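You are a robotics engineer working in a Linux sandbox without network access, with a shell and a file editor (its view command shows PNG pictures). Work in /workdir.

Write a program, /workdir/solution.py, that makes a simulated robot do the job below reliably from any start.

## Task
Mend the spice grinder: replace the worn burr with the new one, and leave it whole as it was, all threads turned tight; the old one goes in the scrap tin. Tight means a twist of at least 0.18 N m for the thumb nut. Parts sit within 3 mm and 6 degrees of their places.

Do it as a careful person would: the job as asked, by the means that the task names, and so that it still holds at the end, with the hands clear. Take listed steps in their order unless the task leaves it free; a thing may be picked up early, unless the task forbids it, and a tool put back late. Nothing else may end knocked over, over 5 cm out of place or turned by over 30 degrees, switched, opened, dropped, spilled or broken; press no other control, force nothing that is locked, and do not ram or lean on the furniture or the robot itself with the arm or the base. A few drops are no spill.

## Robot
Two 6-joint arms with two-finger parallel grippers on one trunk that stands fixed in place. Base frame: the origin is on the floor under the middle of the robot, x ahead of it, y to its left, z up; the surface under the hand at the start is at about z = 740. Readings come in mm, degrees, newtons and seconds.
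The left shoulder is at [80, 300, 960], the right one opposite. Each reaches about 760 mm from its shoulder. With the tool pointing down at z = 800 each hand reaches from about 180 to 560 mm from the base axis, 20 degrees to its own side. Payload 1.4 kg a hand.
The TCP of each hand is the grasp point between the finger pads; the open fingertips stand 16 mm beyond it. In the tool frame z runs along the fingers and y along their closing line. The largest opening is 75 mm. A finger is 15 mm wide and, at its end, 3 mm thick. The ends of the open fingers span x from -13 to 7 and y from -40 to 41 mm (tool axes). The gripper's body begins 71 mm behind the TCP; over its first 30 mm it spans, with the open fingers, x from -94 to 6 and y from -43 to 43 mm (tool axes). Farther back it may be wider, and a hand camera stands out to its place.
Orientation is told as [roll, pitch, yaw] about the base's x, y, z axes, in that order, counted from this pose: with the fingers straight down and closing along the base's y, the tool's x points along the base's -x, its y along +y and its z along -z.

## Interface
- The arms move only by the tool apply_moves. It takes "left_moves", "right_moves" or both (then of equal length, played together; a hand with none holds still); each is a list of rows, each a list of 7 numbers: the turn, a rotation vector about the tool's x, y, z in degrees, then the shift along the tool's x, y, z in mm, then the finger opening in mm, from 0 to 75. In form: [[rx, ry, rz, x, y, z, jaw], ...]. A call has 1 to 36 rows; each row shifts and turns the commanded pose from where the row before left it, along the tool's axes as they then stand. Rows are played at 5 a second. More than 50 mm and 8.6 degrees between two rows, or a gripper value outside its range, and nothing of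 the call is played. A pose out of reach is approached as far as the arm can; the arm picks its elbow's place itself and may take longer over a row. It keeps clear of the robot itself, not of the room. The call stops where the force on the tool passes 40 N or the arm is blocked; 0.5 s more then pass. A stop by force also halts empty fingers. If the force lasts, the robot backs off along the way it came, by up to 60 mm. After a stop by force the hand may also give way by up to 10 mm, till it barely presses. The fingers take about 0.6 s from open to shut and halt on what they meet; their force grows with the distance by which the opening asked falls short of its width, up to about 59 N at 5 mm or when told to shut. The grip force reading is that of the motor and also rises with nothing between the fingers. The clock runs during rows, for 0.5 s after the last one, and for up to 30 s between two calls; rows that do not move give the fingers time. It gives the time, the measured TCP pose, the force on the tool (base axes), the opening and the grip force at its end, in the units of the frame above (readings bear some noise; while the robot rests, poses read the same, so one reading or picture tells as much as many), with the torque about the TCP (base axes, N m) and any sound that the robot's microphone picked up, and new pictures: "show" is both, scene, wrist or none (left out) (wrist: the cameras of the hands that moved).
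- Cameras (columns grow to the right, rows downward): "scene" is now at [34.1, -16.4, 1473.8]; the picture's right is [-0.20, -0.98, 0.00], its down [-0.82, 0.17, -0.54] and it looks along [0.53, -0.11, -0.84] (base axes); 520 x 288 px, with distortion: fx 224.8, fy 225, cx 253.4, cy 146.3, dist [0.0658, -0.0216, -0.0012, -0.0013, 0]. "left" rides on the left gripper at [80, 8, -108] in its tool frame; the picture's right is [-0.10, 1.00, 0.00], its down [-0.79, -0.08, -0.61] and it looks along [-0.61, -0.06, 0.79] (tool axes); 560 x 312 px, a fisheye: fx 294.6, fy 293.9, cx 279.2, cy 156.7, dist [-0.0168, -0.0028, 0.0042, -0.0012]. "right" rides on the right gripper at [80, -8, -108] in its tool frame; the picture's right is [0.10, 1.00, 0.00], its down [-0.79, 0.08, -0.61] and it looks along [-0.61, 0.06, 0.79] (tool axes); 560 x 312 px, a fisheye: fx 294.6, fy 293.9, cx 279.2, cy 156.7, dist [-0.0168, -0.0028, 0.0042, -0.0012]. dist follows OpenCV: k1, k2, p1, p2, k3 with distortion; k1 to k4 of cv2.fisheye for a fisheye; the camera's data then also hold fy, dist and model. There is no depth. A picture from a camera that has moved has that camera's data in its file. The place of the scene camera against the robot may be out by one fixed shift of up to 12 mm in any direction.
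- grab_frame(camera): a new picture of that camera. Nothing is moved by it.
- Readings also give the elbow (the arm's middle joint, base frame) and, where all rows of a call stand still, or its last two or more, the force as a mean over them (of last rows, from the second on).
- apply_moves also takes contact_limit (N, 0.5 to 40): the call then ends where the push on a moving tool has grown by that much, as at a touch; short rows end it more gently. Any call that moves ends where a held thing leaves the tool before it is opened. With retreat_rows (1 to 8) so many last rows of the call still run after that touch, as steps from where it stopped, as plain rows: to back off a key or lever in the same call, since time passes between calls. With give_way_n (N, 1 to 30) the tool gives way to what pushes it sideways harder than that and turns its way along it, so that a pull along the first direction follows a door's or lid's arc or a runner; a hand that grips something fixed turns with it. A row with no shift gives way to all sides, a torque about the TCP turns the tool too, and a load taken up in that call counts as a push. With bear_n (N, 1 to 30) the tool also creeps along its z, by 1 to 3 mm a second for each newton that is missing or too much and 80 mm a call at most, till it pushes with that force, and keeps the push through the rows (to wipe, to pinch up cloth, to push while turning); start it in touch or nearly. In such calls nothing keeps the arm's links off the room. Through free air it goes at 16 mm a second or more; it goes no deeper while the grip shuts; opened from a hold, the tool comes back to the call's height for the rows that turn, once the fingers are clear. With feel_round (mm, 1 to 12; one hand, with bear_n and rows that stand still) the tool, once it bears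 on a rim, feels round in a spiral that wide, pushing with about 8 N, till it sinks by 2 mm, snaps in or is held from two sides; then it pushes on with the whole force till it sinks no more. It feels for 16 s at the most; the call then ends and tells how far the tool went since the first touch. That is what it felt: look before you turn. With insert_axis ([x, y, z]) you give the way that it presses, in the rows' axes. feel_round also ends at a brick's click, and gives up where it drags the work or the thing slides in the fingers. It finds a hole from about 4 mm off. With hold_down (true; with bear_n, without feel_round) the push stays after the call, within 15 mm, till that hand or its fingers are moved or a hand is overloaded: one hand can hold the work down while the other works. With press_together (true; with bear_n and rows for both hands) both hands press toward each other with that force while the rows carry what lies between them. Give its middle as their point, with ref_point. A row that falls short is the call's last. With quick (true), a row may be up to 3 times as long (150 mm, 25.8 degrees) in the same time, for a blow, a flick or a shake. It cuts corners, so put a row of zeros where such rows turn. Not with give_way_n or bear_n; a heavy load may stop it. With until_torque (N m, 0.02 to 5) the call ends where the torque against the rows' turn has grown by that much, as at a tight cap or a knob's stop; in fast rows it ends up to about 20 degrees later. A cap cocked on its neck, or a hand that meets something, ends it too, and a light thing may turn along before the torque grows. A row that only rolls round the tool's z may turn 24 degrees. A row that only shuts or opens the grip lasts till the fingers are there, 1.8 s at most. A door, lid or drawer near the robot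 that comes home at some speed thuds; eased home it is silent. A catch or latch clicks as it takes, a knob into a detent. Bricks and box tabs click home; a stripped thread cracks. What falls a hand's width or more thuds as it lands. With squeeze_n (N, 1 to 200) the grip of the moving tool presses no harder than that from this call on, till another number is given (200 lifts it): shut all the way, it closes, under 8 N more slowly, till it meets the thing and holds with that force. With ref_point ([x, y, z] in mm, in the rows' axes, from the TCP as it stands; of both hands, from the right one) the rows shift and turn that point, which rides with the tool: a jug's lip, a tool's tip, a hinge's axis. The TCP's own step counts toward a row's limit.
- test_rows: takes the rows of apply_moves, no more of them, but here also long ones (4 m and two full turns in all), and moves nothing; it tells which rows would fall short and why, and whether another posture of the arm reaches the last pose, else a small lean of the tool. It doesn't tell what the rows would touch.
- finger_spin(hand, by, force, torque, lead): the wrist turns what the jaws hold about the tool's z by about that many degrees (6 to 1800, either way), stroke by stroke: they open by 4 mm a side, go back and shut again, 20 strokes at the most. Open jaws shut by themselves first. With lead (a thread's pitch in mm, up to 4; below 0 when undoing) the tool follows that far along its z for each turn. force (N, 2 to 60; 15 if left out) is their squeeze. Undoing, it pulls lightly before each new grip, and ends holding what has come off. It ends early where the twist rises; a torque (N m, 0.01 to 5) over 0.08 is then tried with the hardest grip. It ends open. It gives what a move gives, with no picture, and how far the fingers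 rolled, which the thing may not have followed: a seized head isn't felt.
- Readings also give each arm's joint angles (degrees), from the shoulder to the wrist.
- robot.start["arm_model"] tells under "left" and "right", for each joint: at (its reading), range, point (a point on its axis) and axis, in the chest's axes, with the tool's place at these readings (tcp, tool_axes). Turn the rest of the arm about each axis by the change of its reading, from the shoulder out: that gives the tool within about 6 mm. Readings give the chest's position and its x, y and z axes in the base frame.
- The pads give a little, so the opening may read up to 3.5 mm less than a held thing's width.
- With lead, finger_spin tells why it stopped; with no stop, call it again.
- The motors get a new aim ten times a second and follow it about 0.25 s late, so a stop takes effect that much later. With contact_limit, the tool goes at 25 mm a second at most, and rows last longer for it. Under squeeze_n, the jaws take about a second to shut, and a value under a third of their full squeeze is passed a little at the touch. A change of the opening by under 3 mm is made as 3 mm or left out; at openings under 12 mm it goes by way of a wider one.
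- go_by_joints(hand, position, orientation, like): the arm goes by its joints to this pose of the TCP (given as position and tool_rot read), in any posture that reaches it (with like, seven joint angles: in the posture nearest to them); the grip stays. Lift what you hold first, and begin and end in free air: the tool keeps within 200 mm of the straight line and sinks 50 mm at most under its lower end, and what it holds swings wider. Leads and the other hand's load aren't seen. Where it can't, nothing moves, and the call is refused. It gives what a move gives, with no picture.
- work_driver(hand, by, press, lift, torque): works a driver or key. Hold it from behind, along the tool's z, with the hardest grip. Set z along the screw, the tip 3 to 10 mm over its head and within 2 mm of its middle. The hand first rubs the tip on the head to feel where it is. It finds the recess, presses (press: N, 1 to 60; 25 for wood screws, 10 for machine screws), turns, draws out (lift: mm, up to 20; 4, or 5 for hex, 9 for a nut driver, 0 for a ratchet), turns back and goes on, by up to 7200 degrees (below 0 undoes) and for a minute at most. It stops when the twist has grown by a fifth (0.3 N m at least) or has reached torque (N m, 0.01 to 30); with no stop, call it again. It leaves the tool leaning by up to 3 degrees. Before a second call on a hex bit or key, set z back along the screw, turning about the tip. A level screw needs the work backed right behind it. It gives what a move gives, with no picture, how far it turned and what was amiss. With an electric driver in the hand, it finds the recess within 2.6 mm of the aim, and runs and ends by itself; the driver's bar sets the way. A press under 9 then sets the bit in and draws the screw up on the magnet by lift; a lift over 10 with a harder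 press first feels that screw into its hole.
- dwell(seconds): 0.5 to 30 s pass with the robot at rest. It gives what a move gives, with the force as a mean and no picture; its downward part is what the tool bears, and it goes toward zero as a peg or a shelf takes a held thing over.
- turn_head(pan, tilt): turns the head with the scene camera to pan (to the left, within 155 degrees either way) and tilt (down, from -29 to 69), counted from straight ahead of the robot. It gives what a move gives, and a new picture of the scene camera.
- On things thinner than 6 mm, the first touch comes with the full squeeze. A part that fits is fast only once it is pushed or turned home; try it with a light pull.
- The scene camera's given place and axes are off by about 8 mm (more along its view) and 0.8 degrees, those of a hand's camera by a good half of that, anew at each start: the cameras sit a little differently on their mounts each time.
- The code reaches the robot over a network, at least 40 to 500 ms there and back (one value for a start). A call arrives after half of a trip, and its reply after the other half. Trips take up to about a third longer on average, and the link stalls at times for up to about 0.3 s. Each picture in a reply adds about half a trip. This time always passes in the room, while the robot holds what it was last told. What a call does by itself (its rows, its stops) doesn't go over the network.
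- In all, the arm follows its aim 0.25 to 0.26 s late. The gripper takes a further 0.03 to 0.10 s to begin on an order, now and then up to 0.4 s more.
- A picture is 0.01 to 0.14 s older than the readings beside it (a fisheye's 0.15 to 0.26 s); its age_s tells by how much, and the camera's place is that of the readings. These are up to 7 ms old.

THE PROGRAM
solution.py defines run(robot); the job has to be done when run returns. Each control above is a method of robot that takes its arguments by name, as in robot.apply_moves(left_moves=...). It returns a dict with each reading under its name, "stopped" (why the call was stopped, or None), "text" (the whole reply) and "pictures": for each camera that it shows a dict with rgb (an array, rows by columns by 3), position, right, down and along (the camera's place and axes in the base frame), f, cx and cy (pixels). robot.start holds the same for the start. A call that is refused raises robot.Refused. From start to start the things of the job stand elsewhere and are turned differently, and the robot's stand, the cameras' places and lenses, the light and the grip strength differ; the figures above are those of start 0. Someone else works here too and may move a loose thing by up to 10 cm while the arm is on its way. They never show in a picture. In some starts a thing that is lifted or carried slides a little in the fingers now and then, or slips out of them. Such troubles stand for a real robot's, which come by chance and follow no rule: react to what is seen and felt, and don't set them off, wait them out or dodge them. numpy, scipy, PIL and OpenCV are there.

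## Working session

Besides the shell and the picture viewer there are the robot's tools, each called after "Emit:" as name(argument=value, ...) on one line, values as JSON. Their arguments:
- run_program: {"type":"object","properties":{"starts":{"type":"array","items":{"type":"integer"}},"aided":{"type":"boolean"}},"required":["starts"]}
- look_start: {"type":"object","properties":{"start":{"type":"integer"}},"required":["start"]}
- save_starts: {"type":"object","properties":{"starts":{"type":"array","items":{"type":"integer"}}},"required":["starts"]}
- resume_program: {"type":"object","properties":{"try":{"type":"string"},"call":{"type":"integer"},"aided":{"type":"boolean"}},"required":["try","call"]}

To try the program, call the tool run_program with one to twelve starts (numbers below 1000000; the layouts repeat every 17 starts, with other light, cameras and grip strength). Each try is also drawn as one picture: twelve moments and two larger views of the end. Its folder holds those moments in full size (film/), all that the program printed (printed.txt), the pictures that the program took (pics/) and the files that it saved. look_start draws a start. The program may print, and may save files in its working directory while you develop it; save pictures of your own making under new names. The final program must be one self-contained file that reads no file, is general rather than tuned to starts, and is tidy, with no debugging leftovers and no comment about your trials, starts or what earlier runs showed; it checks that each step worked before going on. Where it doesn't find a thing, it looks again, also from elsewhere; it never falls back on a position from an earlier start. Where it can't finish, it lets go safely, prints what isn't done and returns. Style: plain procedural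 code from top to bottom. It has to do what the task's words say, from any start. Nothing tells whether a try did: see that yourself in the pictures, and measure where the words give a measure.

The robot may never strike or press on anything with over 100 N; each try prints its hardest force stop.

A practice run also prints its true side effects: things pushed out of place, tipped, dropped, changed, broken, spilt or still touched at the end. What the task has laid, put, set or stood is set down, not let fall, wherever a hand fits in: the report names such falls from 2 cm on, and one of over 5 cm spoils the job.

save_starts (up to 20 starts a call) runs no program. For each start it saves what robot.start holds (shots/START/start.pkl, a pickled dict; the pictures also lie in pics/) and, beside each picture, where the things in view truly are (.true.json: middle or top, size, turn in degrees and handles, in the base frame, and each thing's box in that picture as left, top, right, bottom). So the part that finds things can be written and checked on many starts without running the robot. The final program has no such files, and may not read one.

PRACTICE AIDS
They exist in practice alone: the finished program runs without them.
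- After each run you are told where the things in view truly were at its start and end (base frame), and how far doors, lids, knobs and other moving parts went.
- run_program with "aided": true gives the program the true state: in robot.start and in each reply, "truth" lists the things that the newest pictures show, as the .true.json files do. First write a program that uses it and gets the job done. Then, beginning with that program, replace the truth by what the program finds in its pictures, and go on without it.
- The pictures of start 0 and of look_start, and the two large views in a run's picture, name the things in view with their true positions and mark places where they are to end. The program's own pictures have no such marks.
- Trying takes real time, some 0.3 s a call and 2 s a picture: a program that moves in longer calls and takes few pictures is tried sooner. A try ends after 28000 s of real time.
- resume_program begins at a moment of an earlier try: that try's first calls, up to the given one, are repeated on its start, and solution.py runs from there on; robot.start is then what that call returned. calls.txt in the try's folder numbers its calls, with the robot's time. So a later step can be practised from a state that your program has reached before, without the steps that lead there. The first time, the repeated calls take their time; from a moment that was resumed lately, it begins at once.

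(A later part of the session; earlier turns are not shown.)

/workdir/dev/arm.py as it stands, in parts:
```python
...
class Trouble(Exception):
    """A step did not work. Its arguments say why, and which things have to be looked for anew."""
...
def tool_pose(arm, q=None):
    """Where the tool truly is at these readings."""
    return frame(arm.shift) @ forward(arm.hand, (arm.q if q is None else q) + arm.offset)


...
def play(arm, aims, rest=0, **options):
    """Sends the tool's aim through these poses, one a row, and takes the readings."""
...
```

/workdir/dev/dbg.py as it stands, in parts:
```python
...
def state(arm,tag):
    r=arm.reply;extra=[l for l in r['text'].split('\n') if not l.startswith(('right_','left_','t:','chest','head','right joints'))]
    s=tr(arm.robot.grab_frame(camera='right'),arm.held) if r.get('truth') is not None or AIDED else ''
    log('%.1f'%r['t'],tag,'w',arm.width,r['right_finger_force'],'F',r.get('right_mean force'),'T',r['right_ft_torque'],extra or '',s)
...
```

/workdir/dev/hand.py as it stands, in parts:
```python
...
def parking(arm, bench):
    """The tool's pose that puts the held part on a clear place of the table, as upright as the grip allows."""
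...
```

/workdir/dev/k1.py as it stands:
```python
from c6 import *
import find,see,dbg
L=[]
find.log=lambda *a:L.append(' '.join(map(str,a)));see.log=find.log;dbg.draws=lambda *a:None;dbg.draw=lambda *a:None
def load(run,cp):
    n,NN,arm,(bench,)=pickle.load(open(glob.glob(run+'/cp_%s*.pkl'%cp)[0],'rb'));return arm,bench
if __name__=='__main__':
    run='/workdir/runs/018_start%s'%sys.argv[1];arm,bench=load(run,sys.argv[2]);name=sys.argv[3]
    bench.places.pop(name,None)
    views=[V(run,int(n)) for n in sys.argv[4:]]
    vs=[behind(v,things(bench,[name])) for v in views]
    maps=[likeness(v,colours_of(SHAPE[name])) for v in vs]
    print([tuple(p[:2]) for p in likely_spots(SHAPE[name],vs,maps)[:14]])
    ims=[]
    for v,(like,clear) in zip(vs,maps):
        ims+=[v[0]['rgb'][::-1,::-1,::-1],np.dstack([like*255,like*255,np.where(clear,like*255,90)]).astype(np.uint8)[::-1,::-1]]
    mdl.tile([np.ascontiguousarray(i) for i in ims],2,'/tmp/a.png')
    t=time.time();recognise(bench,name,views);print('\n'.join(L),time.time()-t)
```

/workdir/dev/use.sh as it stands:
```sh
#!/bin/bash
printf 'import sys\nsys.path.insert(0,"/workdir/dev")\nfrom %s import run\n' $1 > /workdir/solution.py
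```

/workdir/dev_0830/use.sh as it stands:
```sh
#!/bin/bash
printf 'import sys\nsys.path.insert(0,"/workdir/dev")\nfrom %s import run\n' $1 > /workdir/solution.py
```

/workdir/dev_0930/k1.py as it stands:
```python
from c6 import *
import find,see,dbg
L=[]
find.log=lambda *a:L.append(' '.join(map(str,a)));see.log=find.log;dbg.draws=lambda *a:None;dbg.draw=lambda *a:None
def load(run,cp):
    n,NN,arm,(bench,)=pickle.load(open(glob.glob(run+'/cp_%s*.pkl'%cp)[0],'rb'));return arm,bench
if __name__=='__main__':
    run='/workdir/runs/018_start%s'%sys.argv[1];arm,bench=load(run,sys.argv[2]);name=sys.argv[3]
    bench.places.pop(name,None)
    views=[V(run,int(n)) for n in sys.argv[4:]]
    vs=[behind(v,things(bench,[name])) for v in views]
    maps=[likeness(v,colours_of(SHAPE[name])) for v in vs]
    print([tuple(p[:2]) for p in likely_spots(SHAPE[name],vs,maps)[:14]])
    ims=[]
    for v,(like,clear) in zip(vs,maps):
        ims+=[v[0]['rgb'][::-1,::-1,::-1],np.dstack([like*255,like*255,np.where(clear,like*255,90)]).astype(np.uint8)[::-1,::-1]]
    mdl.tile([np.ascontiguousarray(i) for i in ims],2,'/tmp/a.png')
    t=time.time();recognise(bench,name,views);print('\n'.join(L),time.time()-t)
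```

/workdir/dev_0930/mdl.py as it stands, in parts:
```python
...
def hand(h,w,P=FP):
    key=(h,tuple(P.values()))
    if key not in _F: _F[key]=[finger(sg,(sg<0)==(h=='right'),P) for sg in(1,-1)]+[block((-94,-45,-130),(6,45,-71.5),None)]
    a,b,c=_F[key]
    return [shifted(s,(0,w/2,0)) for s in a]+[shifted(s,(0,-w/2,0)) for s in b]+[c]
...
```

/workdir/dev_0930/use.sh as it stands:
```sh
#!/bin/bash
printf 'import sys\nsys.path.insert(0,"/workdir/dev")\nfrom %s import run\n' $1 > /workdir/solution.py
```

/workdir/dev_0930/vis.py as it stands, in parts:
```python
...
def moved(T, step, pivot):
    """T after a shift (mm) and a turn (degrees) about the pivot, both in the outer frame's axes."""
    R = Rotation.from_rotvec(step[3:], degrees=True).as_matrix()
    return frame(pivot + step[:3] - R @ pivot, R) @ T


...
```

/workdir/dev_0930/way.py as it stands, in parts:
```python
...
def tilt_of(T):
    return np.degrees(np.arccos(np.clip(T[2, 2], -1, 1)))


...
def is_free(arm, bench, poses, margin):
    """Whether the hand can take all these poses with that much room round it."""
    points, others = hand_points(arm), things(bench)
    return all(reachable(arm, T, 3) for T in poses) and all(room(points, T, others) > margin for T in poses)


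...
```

```bash
cd /workdir/dev; cat vis.py
```

```text
import numpy as np
import cv2
from types import SimpleNamespace
from scipy.spatial import ConvexHull
from scipy.spatial.transform import Rotation


def frame(p=(0, 0, 0), R=np.eye(3)):
    T = np.eye(4)
    T[:3, :3], T[:3, 3] = R, p
    return T


def turn(axis, degrees):
    return Rotation.from_euler(axis, degrees, degrees=True).as_matrix()


def apply(T, points):
    return np.asarray(points, float) @ T[:3, :3].T + T[:3, 3]


def unit(v):
    v = np.asarray(v, float)
    return v / np.maximum(np.linalg.norm(v, axis=-1, keepdims=True), 1e-9)


inv = np.linalg.inv


def camera_pose(pic):
    axes = np.column_stack([pic["right"], pic["down"], pic["along"]])
    return frame(pic["position"], Rotation.from_matrix(axes).as_matrix())


def project(pic, X):
    """Pixels of points given in the camera's frame."""
    k = pic["dist"]
    x, y, z = X[..., 0], X[..., 1], X[..., 2]
    if pic["model"] == "fisheye":
        rho = np.maximum(np.hypot(x, y), 1e-9)
        t = np.arctan2(rho, z)
        t2 = np.minimum(t * t, 2.0)
        s = t * (1 + t2 * (k[0] + t2 * (k[1] + t2 * (k[2] + t2 * k[3])))) / rho
        u, v = x * s, y * s
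    else:
        x, y = x / np.maximum(z, 1e-3), y / np.maximum(z, 1e-3)
        r2 = np.minimum(x * x + y * y, 2.5)
        s = 1 + r2 * (k[0] + r2 * (k[1] + r2 * k[4]))
        u = x * s + 2 * k[2] * x * y + k[3] * (r2 + 2 * x * x)
        v = y * s + 2 * k[3] * x * y + k[2] * (r2 + 2 * y * y)
    return np.stack([pic["cx"] + pic["f"] * u, pic["cy"] + pic["fy"] * v], -1)


def rays(pic, pixels):
    """Unit directions, in the camera's frame, through pixels."""
    K = np.array([[pic["f"], 0, pic["cx"]], [0, pic["fy"], pic["cy"]], [0, 0, 1]])
    uv = np.asarray(pixels, float).reshape(-1, 1, 2)
    undo = cv2.fisheye.undistortPoints if pic["model"] == "fisheye" else cv2.undistortPoints
    xy = undo(uv, K, np.asarray(pic["dist"], float)).reshape(-1, 2)
    return unit(np.column_stack([xy, np.ones(len(xy))]))


def solid(points, colour, creases=True):
    """A convex piece: its bounding planes, and its edges with the two faces that meet there."""
    hull = ConvexHull(points)
    planes = hull.equations
    edges = [(np.delete(hull.simplices[i], k), i, j)
             for i, row in enumerate(hull.neighbors) for k, j in enumerate(row)
             if i < j and planes[i, :3] @ planes[j, :3] < 0.99999]
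    ends = hull.points[np.array([e[0] for e in edges])]
    first, second = planes[[e[1] for e in edges], :3], planes[[e[2] for e in edges], :3]
    middle = (hull.min_bound + hull.max_bound) / 2
    return dict(a=ends[:, 0], b=ends[:, 1], n1=first, n2=second, colour=colour,
                faces=hull.points[hull.simplices],
                sharp=((first * second).sum(1) < 0.5) & creases,
                planes=np.unique(planes.round(5), axis=0), middle=middle,
                radius=np.linalg.norm(hull.points - middle, axis=1).max())


def lathe(profile, colour, at=(0, 0), creases=True, sides=40):
    t = np.arange(sides) * 2 * np.pi / sides
    points = [np.column_stack([at[0] + r * np.cos(t), at[1] + r * np.sin(t), np.full(sides, z)])
              for r, z in profile]
    return solid(np.vstack(points), colour, creases)


def block(low, high, colour, rounding=0.0, creases=True):
    points = []
    steps = np.radians([0, 30, 60, 90])
    octant = np.array([[np.cos(a) * np.cos(b), np.sin(a) * np.cos(b), np.sin(b)] for a in steps for b in steps])
    for side in np.ndindex(2, 2, 2):
        sign = 2 * np.array(side) - 1
        points.append(np.where(side, high, low) + sign * rounding * (octant - 1))
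    return solid(np.unique(np.vstack(points).round(4), axis=0), colour, creases)


def hidden(points, eye, solids):
    """Which points lie behind one of the solids as seen from the eye (all in the solids' frame)."""
    way = eye - points
    length = np.linalg.norm(way, axis=1)
    way = way / length[:, None]
    out = np.zeros(len(points), bool)
    for s in solids:
        near = np.flatnonzero(np.linalg.norm(np.cross(s["middle"] - points, way), axis=1) < s["radius"])
        normals, offsets = s["planes"][:, :3], s["planes"][:, 3] + 0.15
        slope = way[near] @ normals.T
        slope[np.abs(slope) < 1e-9] = 1e-9
        t = -(points[near] @ normals.T + offsets) / slope
        enter = np.maximum(np.where(slope < 0, t, -1e9).max(1), 0)
        leave = np.minimum(np.where(slope > 0, t, 1e9).min(1), length[near])
        out[near] |= enter < leave
    return out


def outline(solids, eye, spacing=0.012):
    """Points along the edges that can show from the eye: place, direction, outward normal, colour."""
    found = []
    for index, s in enumerate(solids):
        if s["colour"] is None:
            continue
        front1, front2 = (((eye - s["a"]) * s[n]).sum(1) > 0 for n in ("n1", "n2"))
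        rim = front1 != front2
        use = np.flatnonzero(rim | (front1 & front2 & s["sharp"]))
        a, d = s["a"][use], s["b"][use] - s["a"][use]
        angle = np.linalg.norm(np.cross(unit(a - eye), unit(a + d - eye)), axis=1)
        total = np.concatenate([[0], np.cumsum(angle)])
        marks = np.arange(spacing / 2, total[-1], spacing)
        k = np.searchsorted(total, marks) - 1
        place = a[k] + d[k] * ((marks - total[k]) / angle[k])[:, None]
        found.append(np.column_stack([place, unit(d[k]), unit(s["n1"] + s["n2"])[use][k],
                                      np.where(rim[use][k], s["colour"], 0), np.full(len(k), index)]))
    return np.vstack(found)


def sample(image, uv):
    shape = uv.shape[:-1]
    flat = uv.reshape(shape[0], -1, 2).astype(np.float32)
    return cv2.remap(image, flat[..., 0], flat[..., 1], cv2.INTER_CUBIC,
                     borderMode=cv2.BORDER_REPLICATE).reshape(*shape, -1)


GREEN, BRASS, STEEL, WHITE, DARK, RED, PALE, WOOD, BORE, OTHER = range(1, 11)
TONES = np.array([[0.33, 0.33, 0.33], [1.0, -1.0, 0.0], [0.5, 0.5, -1.0]], np.float32)


def tones(pic, blur):
    """The picture as brightness and two colour differences, smoothed."""
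    if ("tones", blur) not in pic:
        planes = cv2.GaussianBlur(pic["rgb"].astype(np.float32), (0, 0), blur)
        pic["tones", blur] = planes @ TONES.T
    return pic["tones", blur]


def moved(T, step, pivot):
    """T after a shift (mm) and a turn (degrees) about the pivot, both in the outer frame's axes."""
    R = Rotation.from_rotvec(step[3:], degrees=True).as_matrix()
    return frame(pivot + step[:3] - R @ pivot, R) @ T


def visible(solids, T, view, spacing=0.012):
    """The outline of the solids at T that the view can see."""
    pic, C, others = view
    eye = apply(inv(T), C[:3, 3])
    marks = outline(solids, eye, spacing)
    X = apply(inv(C) @ T, marks[:, :3])
    uv = project(pic, X)
    height, width = pic["rgb"].shape[:2]
    marks = marks[(X[:, 2] > 5) & (uv > 3).all(1) & (uv < [width - 4, height - 4]).all(1)]
    marks = marks[~hidden(marks[:, :3], eye, solids)]
    for other, place in others:
        marks = marks[~hidden(apply(inv(place) @ T, marks[:, :3]), apply(inv(place), C[:3, 3]), other)]
    way = unit(marks[:, :3] - eye)
    aside = unit(np.cross(way, marks[:, 3:6]))
    aside *= np.sign((aside * marks[:, 6:9]).sum(1))[:, None]
    beyond = eye + 3 * (marks[:, :3] + 0.8 * aside - eye)
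    for colour in np.unique(marks[marks[:, 9] > 0, 9]):
        alike = np.flatnonzero(marks[:, 9] == colour)
        marks[alike[hidden(beyond[alike], eye, [s for s in solids if s["colour"] == colour])], 9] = 0
    return marks


def in_picture(marks, T, view):
    """Pixels of outline points, with their tangents and outward normals there."""
    pic, C = view[:2]
    M = inv(C) @ T
    uv = project(pic, apply(M, marks[:, :3]))
    along = unit(project(pic, apply(M, marks[:, :3] + 0.2 * marks[:, 3:6])) - uv)
    normal = along[:, ::-1] * [1, -1]
    outward = project(pic, apply(M, marks[:, :3] + 0.2 * marks[:, 6:9])) - uv
    return uv, along, normal * np.where((normal * outward).sum(1) < 0, -1, 1)[:, None]


def edge_strength(inner, outer):
    """How much a step from the inner to the outer colour looks like an edge."""
    level = 0.5 * (inner[..., 0] + outer[..., 0]) + 30
    step = np.linalg.norm(outer - inner, axis=-1) / level
    return step ** 2 / (step ** 2 + 0.12 ** 2)


def edges_near(pic, uv, along, normal, reach):
    """Along each normal: the offsets of the edges within reach, and how well each fits."""
    s = np.arange(-reach - 2, reach + 2.01, 0.5)
    line = uv[:, None] + s[None, :, None] * normal[:, None]
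    image = tones(pic, 0.6)
    profile = sum(sample(image, line + k * along[:, None]) for k in (-1.5, 0, 1.5)) / 3
    slope = np.linalg.norm(profile[:, 5:-1] - profile[:, 1:-5], axis=2)
    before, here, after = slope[:, :-2], slope[:, 1:-1], slope[:, 2:]
    peak = (here > before) & (here >= after)
    shift = 0.25 * (before - after) / np.minimum(before - 2 * here + after, -1e-6)
    strength = edge_strength(profile[:, 1:-7], profile[:, 7:-1]) * peak
    return s[4:-4] + np.clip(shift, -0.3, 0.3), strength


def refine(solids, T0, spread, views, pivot=None, start=None, widths=(3, 2, 1.3, 0.8, 0.6)):
    """Fits the pose of the solids to the edges in the views, starting from a belief about it.

    spread is the covariance of that belief (mm and degrees about the pivot).
    Returns the pose, the share of the outline that lies on edges, and the covariance of the pose."""
    pivot = T0[:3, 3] if pivot is None else pivot
    x = np.zeros(6) if start is None else np.array(start, float)
    belief = inv(spread)
    info, share = belief, 0.0
    for width in widths:
        T = moved(T0, x, pivot)
        seen = []
        for view in views:
            marks = visible(solids, T, view)
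            if len(marks):
                uv, along, normal = in_picture(marks, T, view)
                seen.append((view, marks, uv, normal, *edges_near(view[0], uv, along, normal, 2.5 * width + 1)))
        if not seen:
            return T, 0.0, spread
        for _ in range(4):
            poses = [moved(T0, x + d, pivot) for d in np.vstack([np.zeros(6), 0.01 * np.eye(6)])]
            info, pull, hits, count = belief.copy(), -belief @ x, 0.0, 0
            for view, marks, uv, normal, offset, strength in seen:
                d = [((project(view[0], apply(inv(view[1]) @ P, marks[:, :3])) - uv) * normal).sum(1) for P in poses]
                J = (np.array(d[1:]) - d[0]).T / 0.01
                miss = offset - d[0][:, None]
                like = strength * np.exp(-0.5 * (miss / width) ** 2)
                total = like.sum(1)
                weight = total / (total + 0.15) * np.where(marks[:, 9] > 0, 1, 0.3) / (2 * width) ** 2
                info += J.T @ (J * weight[:, None])
                pull += J.T @ (weight * (like * miss).sum(1) / (total + 1e-9))
                hits, count = hits + like.max(1)[marks[:, 9] > 0].sum(), count + (marks[:, 9] > 0).sum()
            x += np.linalg.solve(info, pull)
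            share = hits / max(count, 1)
    return moved(T0, x, pivot), share, inv(info)


def search(solids, T0, spread, views, pivot=None, tries=4000, keep=4):
    """Like refine, for a vague belief: tries many poses and refines the best few."""
    pivot = T0[:3, 3] if pivot is None else pivot
    root = np.linalg.cholesky(spread)
    random = np.random.default_rng(0)
    seen = [(view, visible(solids, T0, view, 0.03)) for view in views]
    seen = [(view, marks[marks[:, 9] > 0]) for view, marks in seen if (marks[:, 9] > 0).any()]
    if not seen:
        return T0, 0.0, spread

    def scores(z, blur):
        x = z @ root.T
        R = Rotation.from_rotvec(x[:, 3:], degrees=True).as_matrix()
        total, count = 0, 0
        for view, marks in seen:
            pic, C = view[:2]
            points = (apply(T0, marks[:, :3]) - pivot) @ R.transpose(0, 2, 1) + (pivot + x[:, :3])[:, None]
            uv = project(pic, apply(inv(C), points))
            gap = 1.2 * blur * in_picture(marks, T0, view)[2]
            image = tones(pic, blur)
            total = total + edge_strength(sample(image, uv - gap), sample(image, uv + gap)).sum(1)
            count += len(marks)
        return total / count - 0.002 * (z * z).sum(1)

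    z = 1.2 * random.standard_normal((tries, 6))
    for blur, jitter in ((3.0, 0.3), (2.0, 0.15), (1.4, 0.07)):
        z = z[np.argsort(-scores(z, blur))[:tries // 100]]
        z = np.vstack([z, np.repeat(z, 40, axis=0) + jitter * random.standard_normal((40 * len(z), 6))])
    z = z[np.argsort(-scores(z, 1.0))]
    picked = [z[0]]
    for candidate in z[1:400]:
        if len(picked) < keep and min(np.linalg.norm(candidate - p) for p in picked) > 0.8:
            picked.append(candidate)
    fits = [refine(solids, T0, spread, views, pivot, root @ p) for p in picked]
    return max(fits, key=lambda fit: fit[1])


def doubt(shift, tilt):
    return np.diag(np.concatenate([np.broadcast_to(shift, 3), np.broadcast_to(tilt, 3)]).astype(float) ** 2)
```

```bash
cd /workdir/dev; (timeout 560 python3 h3.py > /tmp/h3.out 2>&1 &); timeout 560 python3 dry.py 3 > /tmp/dry.out 2>&1; grep -E '^==|FAIL|SLOW' /tmp/dry.out; sleep 5; cat /tmp/h3.out
```

```text
== 0 True 467.2 [-80.  85.]
== 1 True 462.0 [-70.  70.]
== 2 True 468.2 [-75.  80.]
== 3 True 465.0 [-65.  70.]
== 4 True 471.2 [-80.  80.]
== 5 True 463.0 [-70.  70.]
== 6 True 463.4 [-85.  80.]
== 7 True 469.6 [-70.  75.]
== 8 True 462.4 [-75.  75.]
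== 9 True 457.4 [-75.  75.]
== 10 True 466.0 [-80.  80.]
== 11 True 455.0 [-80.  75.]
== 12 True 473.2 [-85.  85.]
== 13 True 461.6 [-65.  70.]
== 14 True 455.6 [-75.  75.]
== 15 True 469.4 [-70.  70.]
== 16 True 473.0 [-85.  85.]
1 [16, 17, 18, 19] | tin 0.70 err 13 | board 0.68 err 2 | new burr 0.66 err 3 24s
12 [13, 14, 15, 16] | tin 0.72 err 10 | board 0.67 err 3 | new burr 0.65 err 8 29s
14 [15, 16, 17, 18] | tin 0.72 err 7 | board 0.71 err 3 | new burr 0.64 err 1 24s
```

```bash
cd /workdir/dev; cat k5.py; timeout 200 python3 k5.py; cat /tmp/h3.out
```

```text
from k1 import *
for run in sorted(glob.glob('/workdir/runs/01[3-8]_start*')):
    if not os.path.exists(run+'/trace.pkl'): continue
    tr=dbg.traces(run)
    for i,t in enumerate(tr):
        if 'left the tool' in t['text'] or 'slid' in t['text']:
            print(run[-11:],t['t'],t['ctx'].get('step'),'stop at',forward('right',t['q'])[:3,3].round(),'from',forward('right',tr[i-1]['q'])[:3,3].round(),len(t['rows']),re.findall(r'row \d+',t['text'])[:1],re.findall(r'sound[^\n]*',t['text']))
013_start14 351.3 off crank stop at [ 402. -274.  844.] from [ 495. -133.  951.] 20 ['row 13'] []
/013_start8 536.4 on new burr stop at [ 605. -536.  793.] from [ 602. -536.  759.] 8 ['row 7'] []
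017_start26 540.7 05 worn burr stop at [ 477. -150.  874.] from [ 476. -151.  847.] 7 ['row 7'] []
017_start26 768.5 08 hopper stop at [336. -41. 857.] from [332. -44. 820.] 8 ['row 8'] []
017_start30 983.4 10 nut stop at [ 491. -109.  988.] from [ 482. -115.  947.] 3 ['row 3'] []
017_start30 1045.3 10 nut stop at [ 415. -250. 1020.] from [ 445. -133.  941.] 16 ['row 7'] []
018_start37 507.9 04 ring stop at [ 441. -344.  929.] from [ 518. -192.  962.] 21 ['row 11'] []
018_start37 569.2 04 ring stop at [ 465. -325.  808.] from [ 464. -325.  770.] 9 ['row 9'] []
018_start44 410.4 02 crank stop at [343. -16. 808.] from [ 437. -205.  951.] 34 ['row 29'] []
018_start50 748.6 08 hopper stop at [ 533. -499.  860.] from [ 518. -493.  835.] 5 ['row 5'] []
1 [16, 17, 18, 19] | tin 0.70 err 13 | board 0.68 err 2 | new burr 0.66 err 3 24s
12 [13, 14, 15, 16] | tin 0.72 err 10 | board 0.67 err 3 | new burr 0.65 err 8 29s
14 [15, 16, 17, 18] | tin 0.72 err 7 | board 0.71 err 3 | new burr 0.64 err 1 24s
```

```bash
cd /workdir/dev; pgrep -af h3.py; for i in $(seq 50); do pgrep -f h3.py >/dev/null || break; sleep 10; done; cat /tmp/h3.out
```

```text
7181 timeout 560 python3 h3.py
1 [16, 17, 18, 19] | tin 0.70 err 13 | board 0.68 err 2 | new burr 0.66 err 3 24s
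12 [13, 14, 15, 16] | tin 0.72 err 10 | board 0.67 err 3 | new burr 0.65 err 8 29s
14 [15, 16, 17, 18] | tin 0.72 err 7 | board 0.71 err 3 | new burr 0.64 err 1 24s
4 [29, 30, 31, 32] | tin 0.73 err 6 | board 0.70 err 0 | new burr 0.63 err 64 27s
6 [16, 17, 18, 19] | tin 0.73 err 10 | board 0.67 err 1 | new burr 0.68 err 2 27s
8 [15, 16, 17, 18] | tin 0.77 err 6 | board 0.69 err 2 | new burr 0.74 err 7 22s
20 [16, 17, 18, 19] | tin 0.76 err 11 | board 0.69 err 3 | new burr 0.61 err 7 26s
20 [29, 30, 31, 32] | tin 0.74 err 9 | board 0.66 err 3 | new burr 0.64 err 17 25s
20 [36, 37, 38, 39, 40] | tin 0.75 err 10 | board 0.68 err 4 | new burr 0.58 err 6 32s
22 [15, 16, 17, 18] | tin 0.73 err 10 | board 0.72 err 1 | new burr 0.73 err 2 25s
24 [16, 17, 18, 19] | tin 0.69 err 5 | board 0.64 err 4 | new burr 0.66 err 5 30s
24 [29, 30, 31, 32] | tin 0.71 err 5 | board 0.69 err 3 | new burr 0.67 err 3 28s
24 [44, 45, 46, 47] | tin 0.69 err 2 | board 0.63 err 4 | new burr 0.66 err 4 28s
26 [16, 17, 18, 19] | tin 0.73 err 14 | board 0.72 err 1 | new burr 0.72 err 1 25s
27 [15, 16, 17, 18] | tin 0.72 err 8 | board 0.68 err 1 | new burr 0.74 err 8 26s
27 [28, 29, 30, 31] | tin 0.71 err 8 | board 0.70 err 0 | new burr 0.75 err 3 28s
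27 [35, 36, 37, 38] | tin 0.73 err 5 | board 0.73 err 2 | new burr 0.74 err 3 30s
28 [16, 17, 18, 19] | tin 0.70 err 10 | board 0.76 err 2 | new burr 0.68 err 2 33s
30 [15, 16, 17, 18, 19] | tin 0.68 err 9 | board 0.71 err 0 | new burr 0.67 err 2 42s
```

```bash
cd /workdir/dev; cat > m1.py <<'EOF'
"""Practice only: lets chosen parts fall, to test the recovery."""
import os,job,hand,way
from job import *
S=int(os.getcwd().split('start')[-1].split('_')[0])
CASES=[('nut','01'),('ring','04'),('hopper','03'),('worn burr','05'),('crank','02'),('new burr','06'),('ring','07'),('hopper','08'),('crank','09'),('nut','10')]
TODO=[CASES[S%10],CASES[(S*3+5)%10]]
rng=np.random.default_rng(S)
plain=way.travel
def naughty(arm,bench,goal):
    key=(arm.held,dbg.CTX.get('step','')[:2])
    if key in TODO:
        TODO.remove(key);early=key[1]>'05'
        base=tool_pose(arm) if early else goal
        if key[1]=='05': base=parking(arm,bench)
        for k in range(60):
            T=moved(base,np.array([*rng.normal(size=2)*12,rng.uniform(20,75),*rng.normal(size=2)*22,0]),base[:3,3])
            if is_free(arm,bench,[T],20): break
        plain(arm,bench,T)
        log('MISCHIEF',key,T[:3,3],'part tilt',tilt_of(T@arm.grip))
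        arm.jaw=75;play(arm,[],4);arm.jaw=0;play(arm,[],3)
        dbg.state(arm,'dropped')
        raise Trouble('the arm was stopped (mischief)')
    return plain(arm,bench,goal)
hand.travel=job.travel=naughty
EOF
./use.sh m1; cat ../solution.py; python3 - <<'EOF'
C=[('nut','01'),('ring','04'),('hopper','03'),('worn burr','05'),('crank','02'),('new burr','06'),('ring','07'),('hopper','08'),('crank','09'),('nut','10')]
for S in range(52,64): print(S,S%17,C[S%10],C[(S*3+5)%10])
EOF
```

```text
import sys
sys.path.insert(0,"/workdir/dev")
from m1 import run
52 1 ('hopper', '03') ('ring', '04')
53 2 ('worn burr', '05') ('crank', '02')
54 3 ('crank', '02') ('hopper', '08')
55 4 ('new burr', '06') ('nut', '01')
56 5 ('ring', '07') ('worn burr', '05')
57 6 ('hopper', '08') ('ring', '07')
58 7 ('crank', '09') ('nut', '10')
59 8 ('nut', '10') ('hopper', '03')
60 9 ('nut', '01') ('new burr', '06')
61 10 ('ring', '04') ('crank', '09')
62 11 ('hopper', '03') ('ring', '04')
63 12 ('worn burr', '05') ('crank', '02')
```

Emit:
run_program(starts=[52,53,54,55,56,57,58,59,60,61,62,63], aided=true)

```text
start 52: the program ran to its end; ended at 828 s after 329 calls; force stops 0; side effects: none; picture: runs/019_start52/film.png
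truly, at the start (base frame, mm): spice grinder base middle [470.0, -157.0, 828.0], turned -82.0 degrees; new burr middle [415.0, -471.0, 758.0], turned 100.0 degrees; grinding ring middle [476.0, -156.0, 827.0], turned -82.0 degrees; brass hopper middle [476.0, -156.0, 855.0], turned -82.0 degrees; grinder crank middle [481.0, -190.0, 910.0], turned -82.0 degrees; thumb nut middle [476.0, -156.0, 914.0], turned -82.0 degrees; worn burr middle [476.0, -156.0, 824.0], turned -82.0 degrees; scrap tin top [585.0, 188.0, 744.0], turned -88.0 degrees; spares board middle [450.0, -410.0, 745.0], turned -90.0 degrees; scrap tin middle [585.0, 188.0, 754.0], turned -88.0 degrees; spice grinder leaflet middle [670.0, -147.0, 873.0], turned -86.0 degrees
truly, at the end (base frame, mm): spice grinder base middle [470.0, -157.0, 828.0], turned -82.0 degrees; new burr middle [415.0, -471.0, 758.0], turned 100.0 degrees; grinding ring middle [475.0, -156.0, 827.0], turned -82.0 degrees; brass hopper middle [281.0, -48.0, 777.0], turned -71.0 degrees; grinder crank middle [437.0, -12.0, 758.0], turned -48.0 degrees; thumb nut middle [381.0, 91.0, 749.0], turned 169.0 degrees; worn burr middle [476.0, -156.0, 824.0], turned -82.0 degrees; scrap tin top [585.0, 188.0, 744.0], turned -88.0 degrees; spice grinder leaflet middle [670.0, -147.0, 873.0], turned -86.0 degrees
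hopper: the arm was stopped (mischief)
hopper: the hopper lies out of reach
hopper: the hopper lies out of reach
hopper: the hopper lies out of reach
hopper: the hopper lies out of reach
hopper: the hopper lies out of reach
hopper: the hopper lies out of reach
Not done: take off the hopper; take off the ring; put the worn burr in the tin; fit the new burr; fit the ring; fit the hopper; fit the crank; turn the nut tight; set the crank straight

start 53: the program ran to its end; ended at 828 s after 300 calls; force stops 0; side effects: none; picture: runs/019_start53/film.png
truly, at the start (base frame, mm): spice grinder base middle [537.0, -260.0, 828.0], turned -121.0 degrees; new burr middle [534.0, -492.0, 762.0], turned 124.0 degrees; grinding ring middle [542.0, -263.0, 827.0], turned -121.0 degrees; brass hopper middle [542.0, -263.0, 855.0], turned -121.0 degrees; grinder crank middle [524.0, -292.0, 910.0], turned -121.0 degrees; thumb nut middle [542.0, -263.0, 914.0], turned -121.0 degrees; scrap tin top [569.0, 90.0, 744.0], turned -85.0 degrees; scrap tin middle [569.0, 90.0, 754.0], turned -85.0 degrees; spares board middle [521.0, -528.0, 745.0], turned -55.0 degrees
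truly, at the end (base frame, mm): spice grinder base middle [537.0, -260.0, 828.0], turned -121.0 degrees; new burr middle [534.0, -492.0, 762.0], turned 124.0 degrees; grinding ring middle [542.0, -263.0, 827.0], turned -121.0 degrees; brass hopper middle [542.0, -263.0, 855.0], turned -121.0 degrees; grinder crank middle [371.0, 55.0, 749.0], turned -86.0 degrees; thumb nut middle [503.0, -60.0, 749.0], turned -102.0 degrees; scrap tin top [569.0, 90.0, 744.0], turned -85.0 degrees; scrap tin middle [569.0, 90.0, 754.0], turned -85.0 degrees
crank: the arm was stopped (mischief)
crank: the crank lies out of reach
crank: the crank lies out of reach
crank: the crank lies out of reach
crank: the crank lies out of reach
crank: the crank lies out of reach
crank: the crank lies out of reach
Not done: take off the crank; take off the hopper; take off the ring; put the worn burr in the tin; fit the new burr; fit the ring; fit the hopper; fit the crank; turn the nut tight; set the crank straight

start 54: the program ran to its end; ended at 1849 s after 908 calls; force stops 0; side effects: none; picture: runs/019_start54/film.png
truly, at the start (base frame, mm): spice grinder base middle [522.0, -191.0, 828.0], turned -111.0 degrees; new burr middle [570.0, -520.0, 758.0], turned 38.0 degrees; grinding ring middle [528.0, -193.0, 827.0], turned -111.0 degrees; brass hopper middle [528.0, -193.0, 855.0], turned -111.0 degrees; grinder crank middle [516.0, -225.0, 910.0], turned -111.0 degrees; thumb nut middle [528.0, -193.0, 914.0], turned -111.0 degrees; scrap tin top [572.0, 143.0, 744.0], turned -81.0 degrees; spares board middle [507.0, -487.0, 745.0], turned -93.0 degrees; scrap tin middle [572.0, 143.0, 754.0], turned -81.0 degrees
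truly, at the end (base frame, mm): spice grinder base middle [522.0, -191.0, 828.0], turned -110.0 degrees; new burr middle [528.0, -193.0, 824.0], turned 125.0 degrees; grinding ring middle [529.0, -193.0, 827.0], turned -111.0 degrees; brass hopper middle [528.0, -193.0, 855.0], turned 6.0 degrees; grinder crank middle [515.0, -225.0, 910.0], turned -112.0 degrees; thumb nut middle [528.0, -193.0, 914.0], turned -100.0 degrees; worn burr middle [579.0, 151.0, 756.0], turned -82.0 degrees; scrap tin top [572.0, 143.0, 744.0], turned -81.0 degrees; spares board middle [507.0, -487.0, 745.0], turned -93.0 degrees
nut: the nut does not come off
nut: the arm was stopped (stopped in row 17 (right hand): the held thing left the tool; the commanded pose is now the measured one)
crank: the arm was stopped (mischief)
hopper: the arm was stopped (mischief)
The grinder is mended.

start 55: the program ran to its end; ended at 2309 s after 621 calls; force stops 0; side effects: sm burr broken; picture: runs/019_start55/film.png
truly, at the start (base frame, mm): spice grinder base middle [490.0, -269.0, 828.0], turned -91.0 degrees; new burr middle [438.0, -514.0, 762.0], turned -134.0 degrees; grinding ring middle [496.0, -269.0, 827.0], turned -91.0 degrees; brass hopper middle [496.0, -269.0, 855.0], turned -91.0 degrees; grinder crank middle [496.0, -303.0, 910.0], turned -91.0 degrees; thumb nut middle [496.0, -269.0, 914.0], turned -91.0 degrees; scrap tin top [575.0, 97.0, 744.0], turned -120.0 degrees; scrap tin middle [575.0, 97.0, 754.0], turned -120.0 degrees; spares board middle [478.0, -481.0, 745.0], turned -85.0 degrees
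truly, at the end (base frame, mm): spice grinder base middle [490.0, -269.0, 828.0], turned -91.0 degrees; new burr middle [24351.0, 7538.0, -59999.0], turned -179.0 degrees; grinding ring middle [367.0, -357.0, 755.0], turned -105.0 degrees; brass hopper middle [425.0, -126.0, 777.0], turned -70.0 degrees; grinder crank middle [531.0, -115.0, 758.0], turned -64.0 degrees; thumb nut middle [380.0, 39.0, 749.0], turned 9.0 degrees; worn burr middle [580.0, 101.0, 756.0], turned -60.0 degrees; scrap tin top [575.0, 97.0, 744.0], turned -120.0 degrees; spares board middle [479.0, -481.0, 745.0], turned -84.0 degrees
nut: the arm was stopped (mischief)
new burr: the arm was stopped (mischief)
new burr: not to be found: new burr
new burr: not to be found: new burr
new burr: not to be found: new burr
new burr: not to be found: new burr
new burr: not to be found: new burr
new burr: not to be found: new burr
Not done: fit the new burr; fit the ring; fit the hopper; fit the crank; turn the nut tight; set the crank straight

start 56: the program ran to its end; ended at 1483 s after 708 calls; force stops 0; side effects: none; picture: runs/019_start56/film.png
truly, at the start (base frame, mm): spice grinder base middle [474.0, -164.0, 828.0], turned -109.0 degrees; new burr middle [449.0, -442.0, 762.0], turned 66.0 degrees; grinding ring middle [480.0, -166.0, 827.0], turned -109.0 degrees; brass hopper middle [480.0, -166.0, 855.0], turned -109.0 degrees; grinder crank middle [468.0, -198.0, 910.0], turned -109.0 degrees; thumb nut middle [480.0, -166.0, 914.0], turned -109.0 degrees; scrap tin top [565.0, 187.0, 744.0], turned -110.0 degrees; spares board middle [467.0, -397.0, 745.0], turned -117.0 degrees; scrap tin middle [565.0, 187.0, 754.0], turned -110.0 degrees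; spice grinder leaflet middle [726.0, -134.0, 873.0], turned -99.0 degrees
truly, at the end (base frame, mm): spice grinder base middle [474.0, -164.0, 828.0], turned -109.0 degrees; new burr middle [479.0, -166.0, 824.0], turned 103.0 degrees; grinding ring middle [479.0, -165.0, 827.0], turned -118.0 degrees; brass hopper middle [479.0, -165.0, 855.0], turned -110.0 degrees; grinder crank middle [467.0, -198.0, 910.0], turned -112.0 degrees; thumb nut middle [480.0, -166.0, 914.0], turned 136.0 degrees; worn burr middle [566.0, 189.0, 756.0], turned -92.0 degrees; scrap tin top [565.0, 187.0, 744.0], turned -110.0 degrees; spares board middle [467.0, -397.0, 745.0], turned -117.0 degrees; spice grinder leaflet middle [726.0, -134.0, 873.0], turned -99.0 degrees
worn burr: the arm was stopped (mischief)
ring: the arm was stopped (mischief)
The grinder is mended.

start 57: the program ran to its end; ended at 1429 s after 738 calls; force stops 0; side effects: none; picture: runs/019_start57/film.png
truly, at the start (base frame, mm): spice grinder base middle [453.0, -232.0, 828.0], turned -95.0 degrees; new burr middle [491.0, -510.0, 759.0], turned -104.0 degrees; grinding ring middle [460.0, -233.0, 827.0], turned -95.0 degrees; brass hopper middle [460.0, -233.0, 855.0], turned -95.0 degrees; grinder crank middle [457.0, -267.0, 910.0], turned -95.0 degrees; thumb nut middle [460.0, -233.0, 914.0], turned -95.0 degrees; worn burr middle [460.0, -233.0, 824.0], turned -95.0 degrees; scrap tin top [565.0, 157.0, 744.0], turned -97.0 degrees; scrap tin middle [565.0, 157.0, 754.0], turned -97.0 degrees; spares board middle [526.0, -445.0, 745.0], turned -57.0 degrees
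truly, at the end (base frame, mm): spice grinder base middle [451.0, -230.0, 828.0], turned -92.0 degrees; new burr middle [458.0, -230.0, 824.0], turned 38.0 degrees; grinding ring middle [458.0, -230.0, 827.0], turned -59.0 degrees; brass hopper middle [458.0, -230.0, 855.0], turned -95.0 degrees; grinder crank middle [455.0, -264.0, 910.0], turned -93.0 degrees; thumb nut middle [458.0, -230.0, 914.0], turned -164.0 degrees; worn burr middle [580.0, 169.0, 756.0], turned -64.0 degrees; scrap tin top [565.0, 157.0, 744.0], turned -97.0 degrees; spares board middle [526.0, -445.0, 745.0], turned -57.0 degrees
worn burr: the worn burr does not come up
ring: the arm was stopped (mischief)
hopper: the arm was stopped (mischief)
The grinder is mended.

start 58: the program ran to its end; ended at 1607 s after 844 calls; force stops 0; side effects: none; picture: runs/019_start58/film.png
truly, at the start (base frame, mm): spice grinder base middle [513.0, -196.0, 828.0], turned -84.0 degrees; new burr middle [515.0, -443.0, 758.0], turned -38.0 degrees; grinding ring middle [519.0, -196.0, 827.0], turned -84.0 degrees; brass hopper middle [519.0, -196.0, 855.0], turned -84.0 degrees; grinder crank middle [522.0, -230.0, 910.0], turned -84.0 degrees; thumb nut middle [519.0, -196.0, 914.0], turned -84.0 degrees; scrap tin top [512.0, 74.0, 744.0], turned -96.0 degrees; spares board middle [450.0, -460.0, 745.0], turned -90.0 degrees; scrap tin middle [512.0, 74.0, 754.0], turned -96.0 degrees; spice grinder leaflet middle [748.0, -83.0, 873.0], turned -95.0 degrees
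truly, at the end (base frame, mm): spice grinder base middle [513.0, -196.0, 828.0], turned -84.0 degrees; new burr middle [519.0, -196.0, 824.0], turned -31.0 degrees; grinding ring middle [519.0, -195.0, 827.0], turned -84.0 degrees; brass hopper middle [519.0, -196.0, 855.0], turned -85.0 degrees; grinder crank middle [524.0, -230.0, 910.0], turned -81.0 degrees; thumb nut middle [519.0, -196.0, 914.0], turned -83.0 degrees; worn burr middle [518.0, 79.0, 756.0], turned -59.0 degrees; scrap tin top [512.0, 74.0, 744.0], turned -96.0 degrees; spares board middle [450.0, -460.0, 745.0], turned -90.0 degrees
crank: the arm was stopped (mischief)
nut: the arm was stopped (mischief)
nut: the nut is not on the shaft
The grinder is mended.

start 59: the program ran to its end; ended at 3402 s after 1663 calls; force stops 0; side effects: none; picture: runs/019_start59/film.png
truly, at the start (base frame, mm): spice grinder base middle [477.0, -206.0, 828.0], turned -125.0 degrees; new burr middle [600.0, -541.0, 762.0], turned 40.0 degrees; grinding ring middle [483.0, -210.0, 827.0], turned -125.0 degrees; brass hopper middle [483.0, -210.0, 855.0], turned -125.0 degrees; grinder crank middle [463.0, -238.0, 910.0], turned -125.0 degrees; thumb nut middle [483.0, -210.0, 914.0], turned -125.0 degrees; scrap tin top [636.0, 61.0, 744.0], turned -97.0 degrees; spares board middle [550.0, -510.0, 745.0], turned -90.0 degrees; scrap tin middle [636.0, 61.0, 754.0], turned -97.0 degrees
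truly, at the end (base frame, mm): spice grinder base middle [477.0, -206.0, 828.0], turned -125.0 degrees; new burr middle [483.0, -210.0, 824.0], turned 76.0 degrees; grinding ring middle [483.0, -210.0, 827.0], turned -123.0 degrees; brass hopper middle [394.0, 137.0, 777.0], turned -108.0 degrees; grinder crank middle [407.0, -55.0, 758.0], turned -50.0 degrees; thumb nut middle [531.0, 11.0, 749.0], turned -158.0 degrees; worn burr middle [646.0, 65.0, 756.0], turned -102.0 degrees; scrap tin top [636.0, 61.0, 744.0], turned -97.0 degrees
hopper: the arm was stopped (mischief)
hopper: the hopper cannot be gripped the right way up
hopper: the hopper cannot be gripped the right way up
hopper: the hopper cannot be gripped the right way up
hopper: the hopper cannot be gripped the right way up
hopper: the hopper cannot be gripped the right way up
hopper: the hopper cannot be gripped the right way up
hopper: the hopper cannot be gripped the right way up
Not done: fit the hopper; fit the crank; turn the nut tight; set the crank straight

start 60: the program ran to its end; ended at 1184 s after 471 calls; force stops 0; side effects: none; picture: runs/019_start60/film.png
truly, at the start (base frame, mm): spice grinder base middle [478.0, -159.0, 828.0], turned -73.0 degrees; new burr middle [424.0, -426.0, 762.0], turned 46.0 degrees; grinding ring middle [484.0, -157.0, 827.0], turned -73.0 degrees; brass hopper middle [484.0, -157.0, 855.0], turned -73.0 degrees; grinder crank middle [494.0, -190.0, 910.0], turned -73.0 degrees; thumb nut middle [484.0, -157.0, 914.0], turned -73.0 degrees; scrap tin top [531.0, 204.0, 744.0], turned -83.0 degrees; spares board middle [471.0, -379.0, 745.0], turned -82.0 degrees; scrap tin middle [531.0, 204.0, 754.0], turned -83.0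 degrees
truly, at the end (base frame, mm): spice grinder base middle [478.0, -159.0, 828.0], turned -73.0 degrees; new burr middle [334.0, -102.0, 756.0], turned 85.0 degrees; grinding ring middle [366.0, -255.0, 755.0], turned -84.0 degrees; brass hopper middle [339.0, -59.0, 777.0], turned -81.0 degrees; grinder crank middle [421.0, -4.0, 758.0], turned -47.0 degrees; thumb nut middle [347.0, 119.0, 749.0], turned 20.0 degrees; worn burr middle [537.0, 208.0, 756.0], turned -42.0 degrees; scrap tin top [531.0, 204.0, 744.0], turned -83.0 degrees; spares board middle [472.0, -379.0, 745.0], turned -82.0 degrees; scrap tin middle [531.0, 204.0, 754.0], turned -83.0 degrees
nut: the arm was stopped (mischief)
new burr: the arm was stopped (stopped in row 11 (right hand): the held thing left the tool; the commanded pose is now the measured one)
new burr: the new burr lies out of reach
new burr: the new burr lies out of reach
new burr: the new burr lies out of reach
new burr: the new burr lies out of reach
new burr: the new burr lies out of reach
new burr: the new burr lies out of reach
Not done: fit the new burr; fit the ring; fit the hopper; fit the crank; turn the nut tight; set the crank straight

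start 61: the program ran to its end; ended at 1659 s after 724 calls; force stops 0; side effects: none; picture: runs/019_start61/film.png
truly, at the start (base frame, mm): spice grinder base middle [434.0, -206.0, 828.0], turned -142.0 degrees; new burr middle [550.0, -437.0, 762.0], turned 15.0 degrees; grinding ring middle [438.0, -210.0, 827.0], turned -142.0 degrees; brass hopper middle [438.0, -210.0, 855.0], turned -142.0 degrees; grinder crank middle [411.0, -232.0, 910.0], turned -142.0 degrees; thumb nut middle [438.0, -210.0, 914.0], turned -142.0 degrees; worn burr middle [438.0, -210.0, 824.0], turned -142.0 degrees; scrap tin top [576.0, 85.0, 744.0], turned -97.0 degrees; spares board middle [506.0, -463.0, 745.0], turned -89.0 degrees; scrap tin middle [576.0, 85.0, 754.0], turned -97.0 degrees; spice grinder leaflet middle [791.0, -68.0, 873.0], turned -102.0 degrees
truly, at the end (base frame, mm): spice grinder base middle [434.0, -206.0, 828.0], turned -142.0 degrees; new burr middle [438.0, -210.0, 824.0], turned 44.0 degrees; grinding ring middle [438.0, -211.0, 827.0], turned -129.0 degrees; brass hopper middle [438.0, -210.0, 855.0], turned -145.0 degrees; grinder crank middle [410.0, -230.0, 910.0], turned -146.0 degrees; thumb nut middle [438.0, -211.0, 914.0], turned 141.0 degrees; worn burr middle [584.0, 90.0, 756.0], turned -117.0 degrees; scrap tin top [576.0, 85.0, 744.0], turned -97.0 degrees; spares board middle [506.0, -463.0, 745.0], turned -89.0 degrees
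ring: the arm was stopped (mischief)
crank: the crank is not where it was
crank: the arm was stopped (mischief)
The grinder is mended.

start 62: the program ran to its end; ended at 1321 s after 432 calls; force stops 0; side effects: none; picture: runs/019_start62/film.png
truly, at the start (base frame, mm): spice grinder base middle [450.0, -164.0, 828.0], turned -66.0 degrees; new burr middle [494.0, -405.0, 762.0], turned 71.0 degrees; grinding ring middle [456.0, -162.0, 827.0], turned -66.0 degrees; brass hopper middle [456.0, -162.0, 855.0], turned -66.0 degrees; grinder crank middle [470.0, -193.0, 910.0], turned -66.0 degrees; thumb nut middle [456.0, -162.0, 914.0], turned -66.0 degrees; scrap tin top [532.0, 154.0, 744.0], turned -89.0 degrees; spares board middle [450.0, -410.0, 745.0], turned -90.0 degrees; scrap tin middle [532.0, 154.0, 754.0], turned -89.0 degrees; spice grinder leaflet middle [746.0, -96.0, 873.0], turned -80.0 degrees
truly, at the end (base frame, mm): spice grinder base middle [450.0, -164.0, 828.0], turned -66.0 degrees; new burr middle [494.0, -405.0, 762.0], turned 71.0 degrees; grinding ring middle [276.0, -312.0, 755.0], turned -69.0 degrees; brass hopper middle [327.0, -87.0, 777.0], turned -79.0 degrees; grinder crank middle [409.0, 22.0, 751.0], turned -12.0 degrees; thumb nut middle [356.0, 106.0, 749.0], turned -41.0 degrees; worn burr middle [455.0, -162.0, 824.0], turned -65.0 degrees; scrap tin top [532.0, 154.0, 744.0], turned -89.0 degrees; spares board middle [450.0, -410.0, 745.0], turned -90.0 degrees; scrap tin middle [532.0, 154.0, 754.0], turned -89.0 degrees
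hopper: the arm was stopped (mischief)
ring: the arm was stopped (mischief)
ring: the arm was stopped (None)
ring: not to be found: ring
ring: the arm was stopped (None)
ring: not to be found: ring
ring: not to be found: ring
ring: not to be found: ring
Not done: take off the ring; put the worn burr in the tin; fit the new burr; fit the ring; fit the hopper; fit the crank; turn the nut tight; set the crank straight

start 63: the program ran to its end; ended at 1596 s after 688 calls; force stops 0; side effects: none; picture: runs/019_start63/film.png
truly, at the start (base frame, mm): spice grinder base middle [381.0, -228.0, 828.0], turned -85.0 degrees; new burr middle [478.0, -521.0, 758.0], turned -25.0 degrees; grinding ring middle [387.0, -228.0, 827.0], turned -85.0 degrees; brass hopper middle [387.0, -228.0, 855.0], turned -85.0 degrees; grinder crank middle [390.0, -262.0, 910.0], turned -85.0 degrees; thumb nut middle [387.0, -228.0, 914.0], turned -85.0 degrees; scrap tin top [574.0, 145.0, 744.0], turned -79.0 degrees; scrap tin middle [574.0, 145.0, 754.0], turned -79.0 degrees; spares board middle [458.0, -461.0, 745.0], turned -87.0 degrees
truly, at the end (base frame, mm): spice grinder base middle [381.0, -228.0, 828.0], turned -85.0 degrees; new burr middle [387.0, -229.0, 824.0], turned 74.0 degrees; grinding ring middle [388.0, -228.0, 827.0], turned -89.0 degrees; brass hopper middle [387.0, -228.0, 855.0], turned -85.0 degrees; grinder crank middle [389.0, -262.0, 910.0], turned -86.0 degrees; thumb nut middle [387.0, -228.0, 914.0], turned 167.0 degrees; worn burr middle [581.0, 151.0, 758.0], turned -84.0 degrees; scrap tin top [574.0, 145.0, 744.0], turned -79.0 degrees; spares board middle [458.0, -461.0, 745.0], turned -87.0 degrees;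 spice grinder leaflet middle [694.0, -185.0, 873.0], turned -100.0 degrees
crank: the arm was stopped (mischief)
worn burr: the arm was stopped (mischief)
nut: the arm was stopped (stopped in row 4 (right hand): the held thing left the tool; the commanded pose is now the measured one)
The grinder is mended.
```

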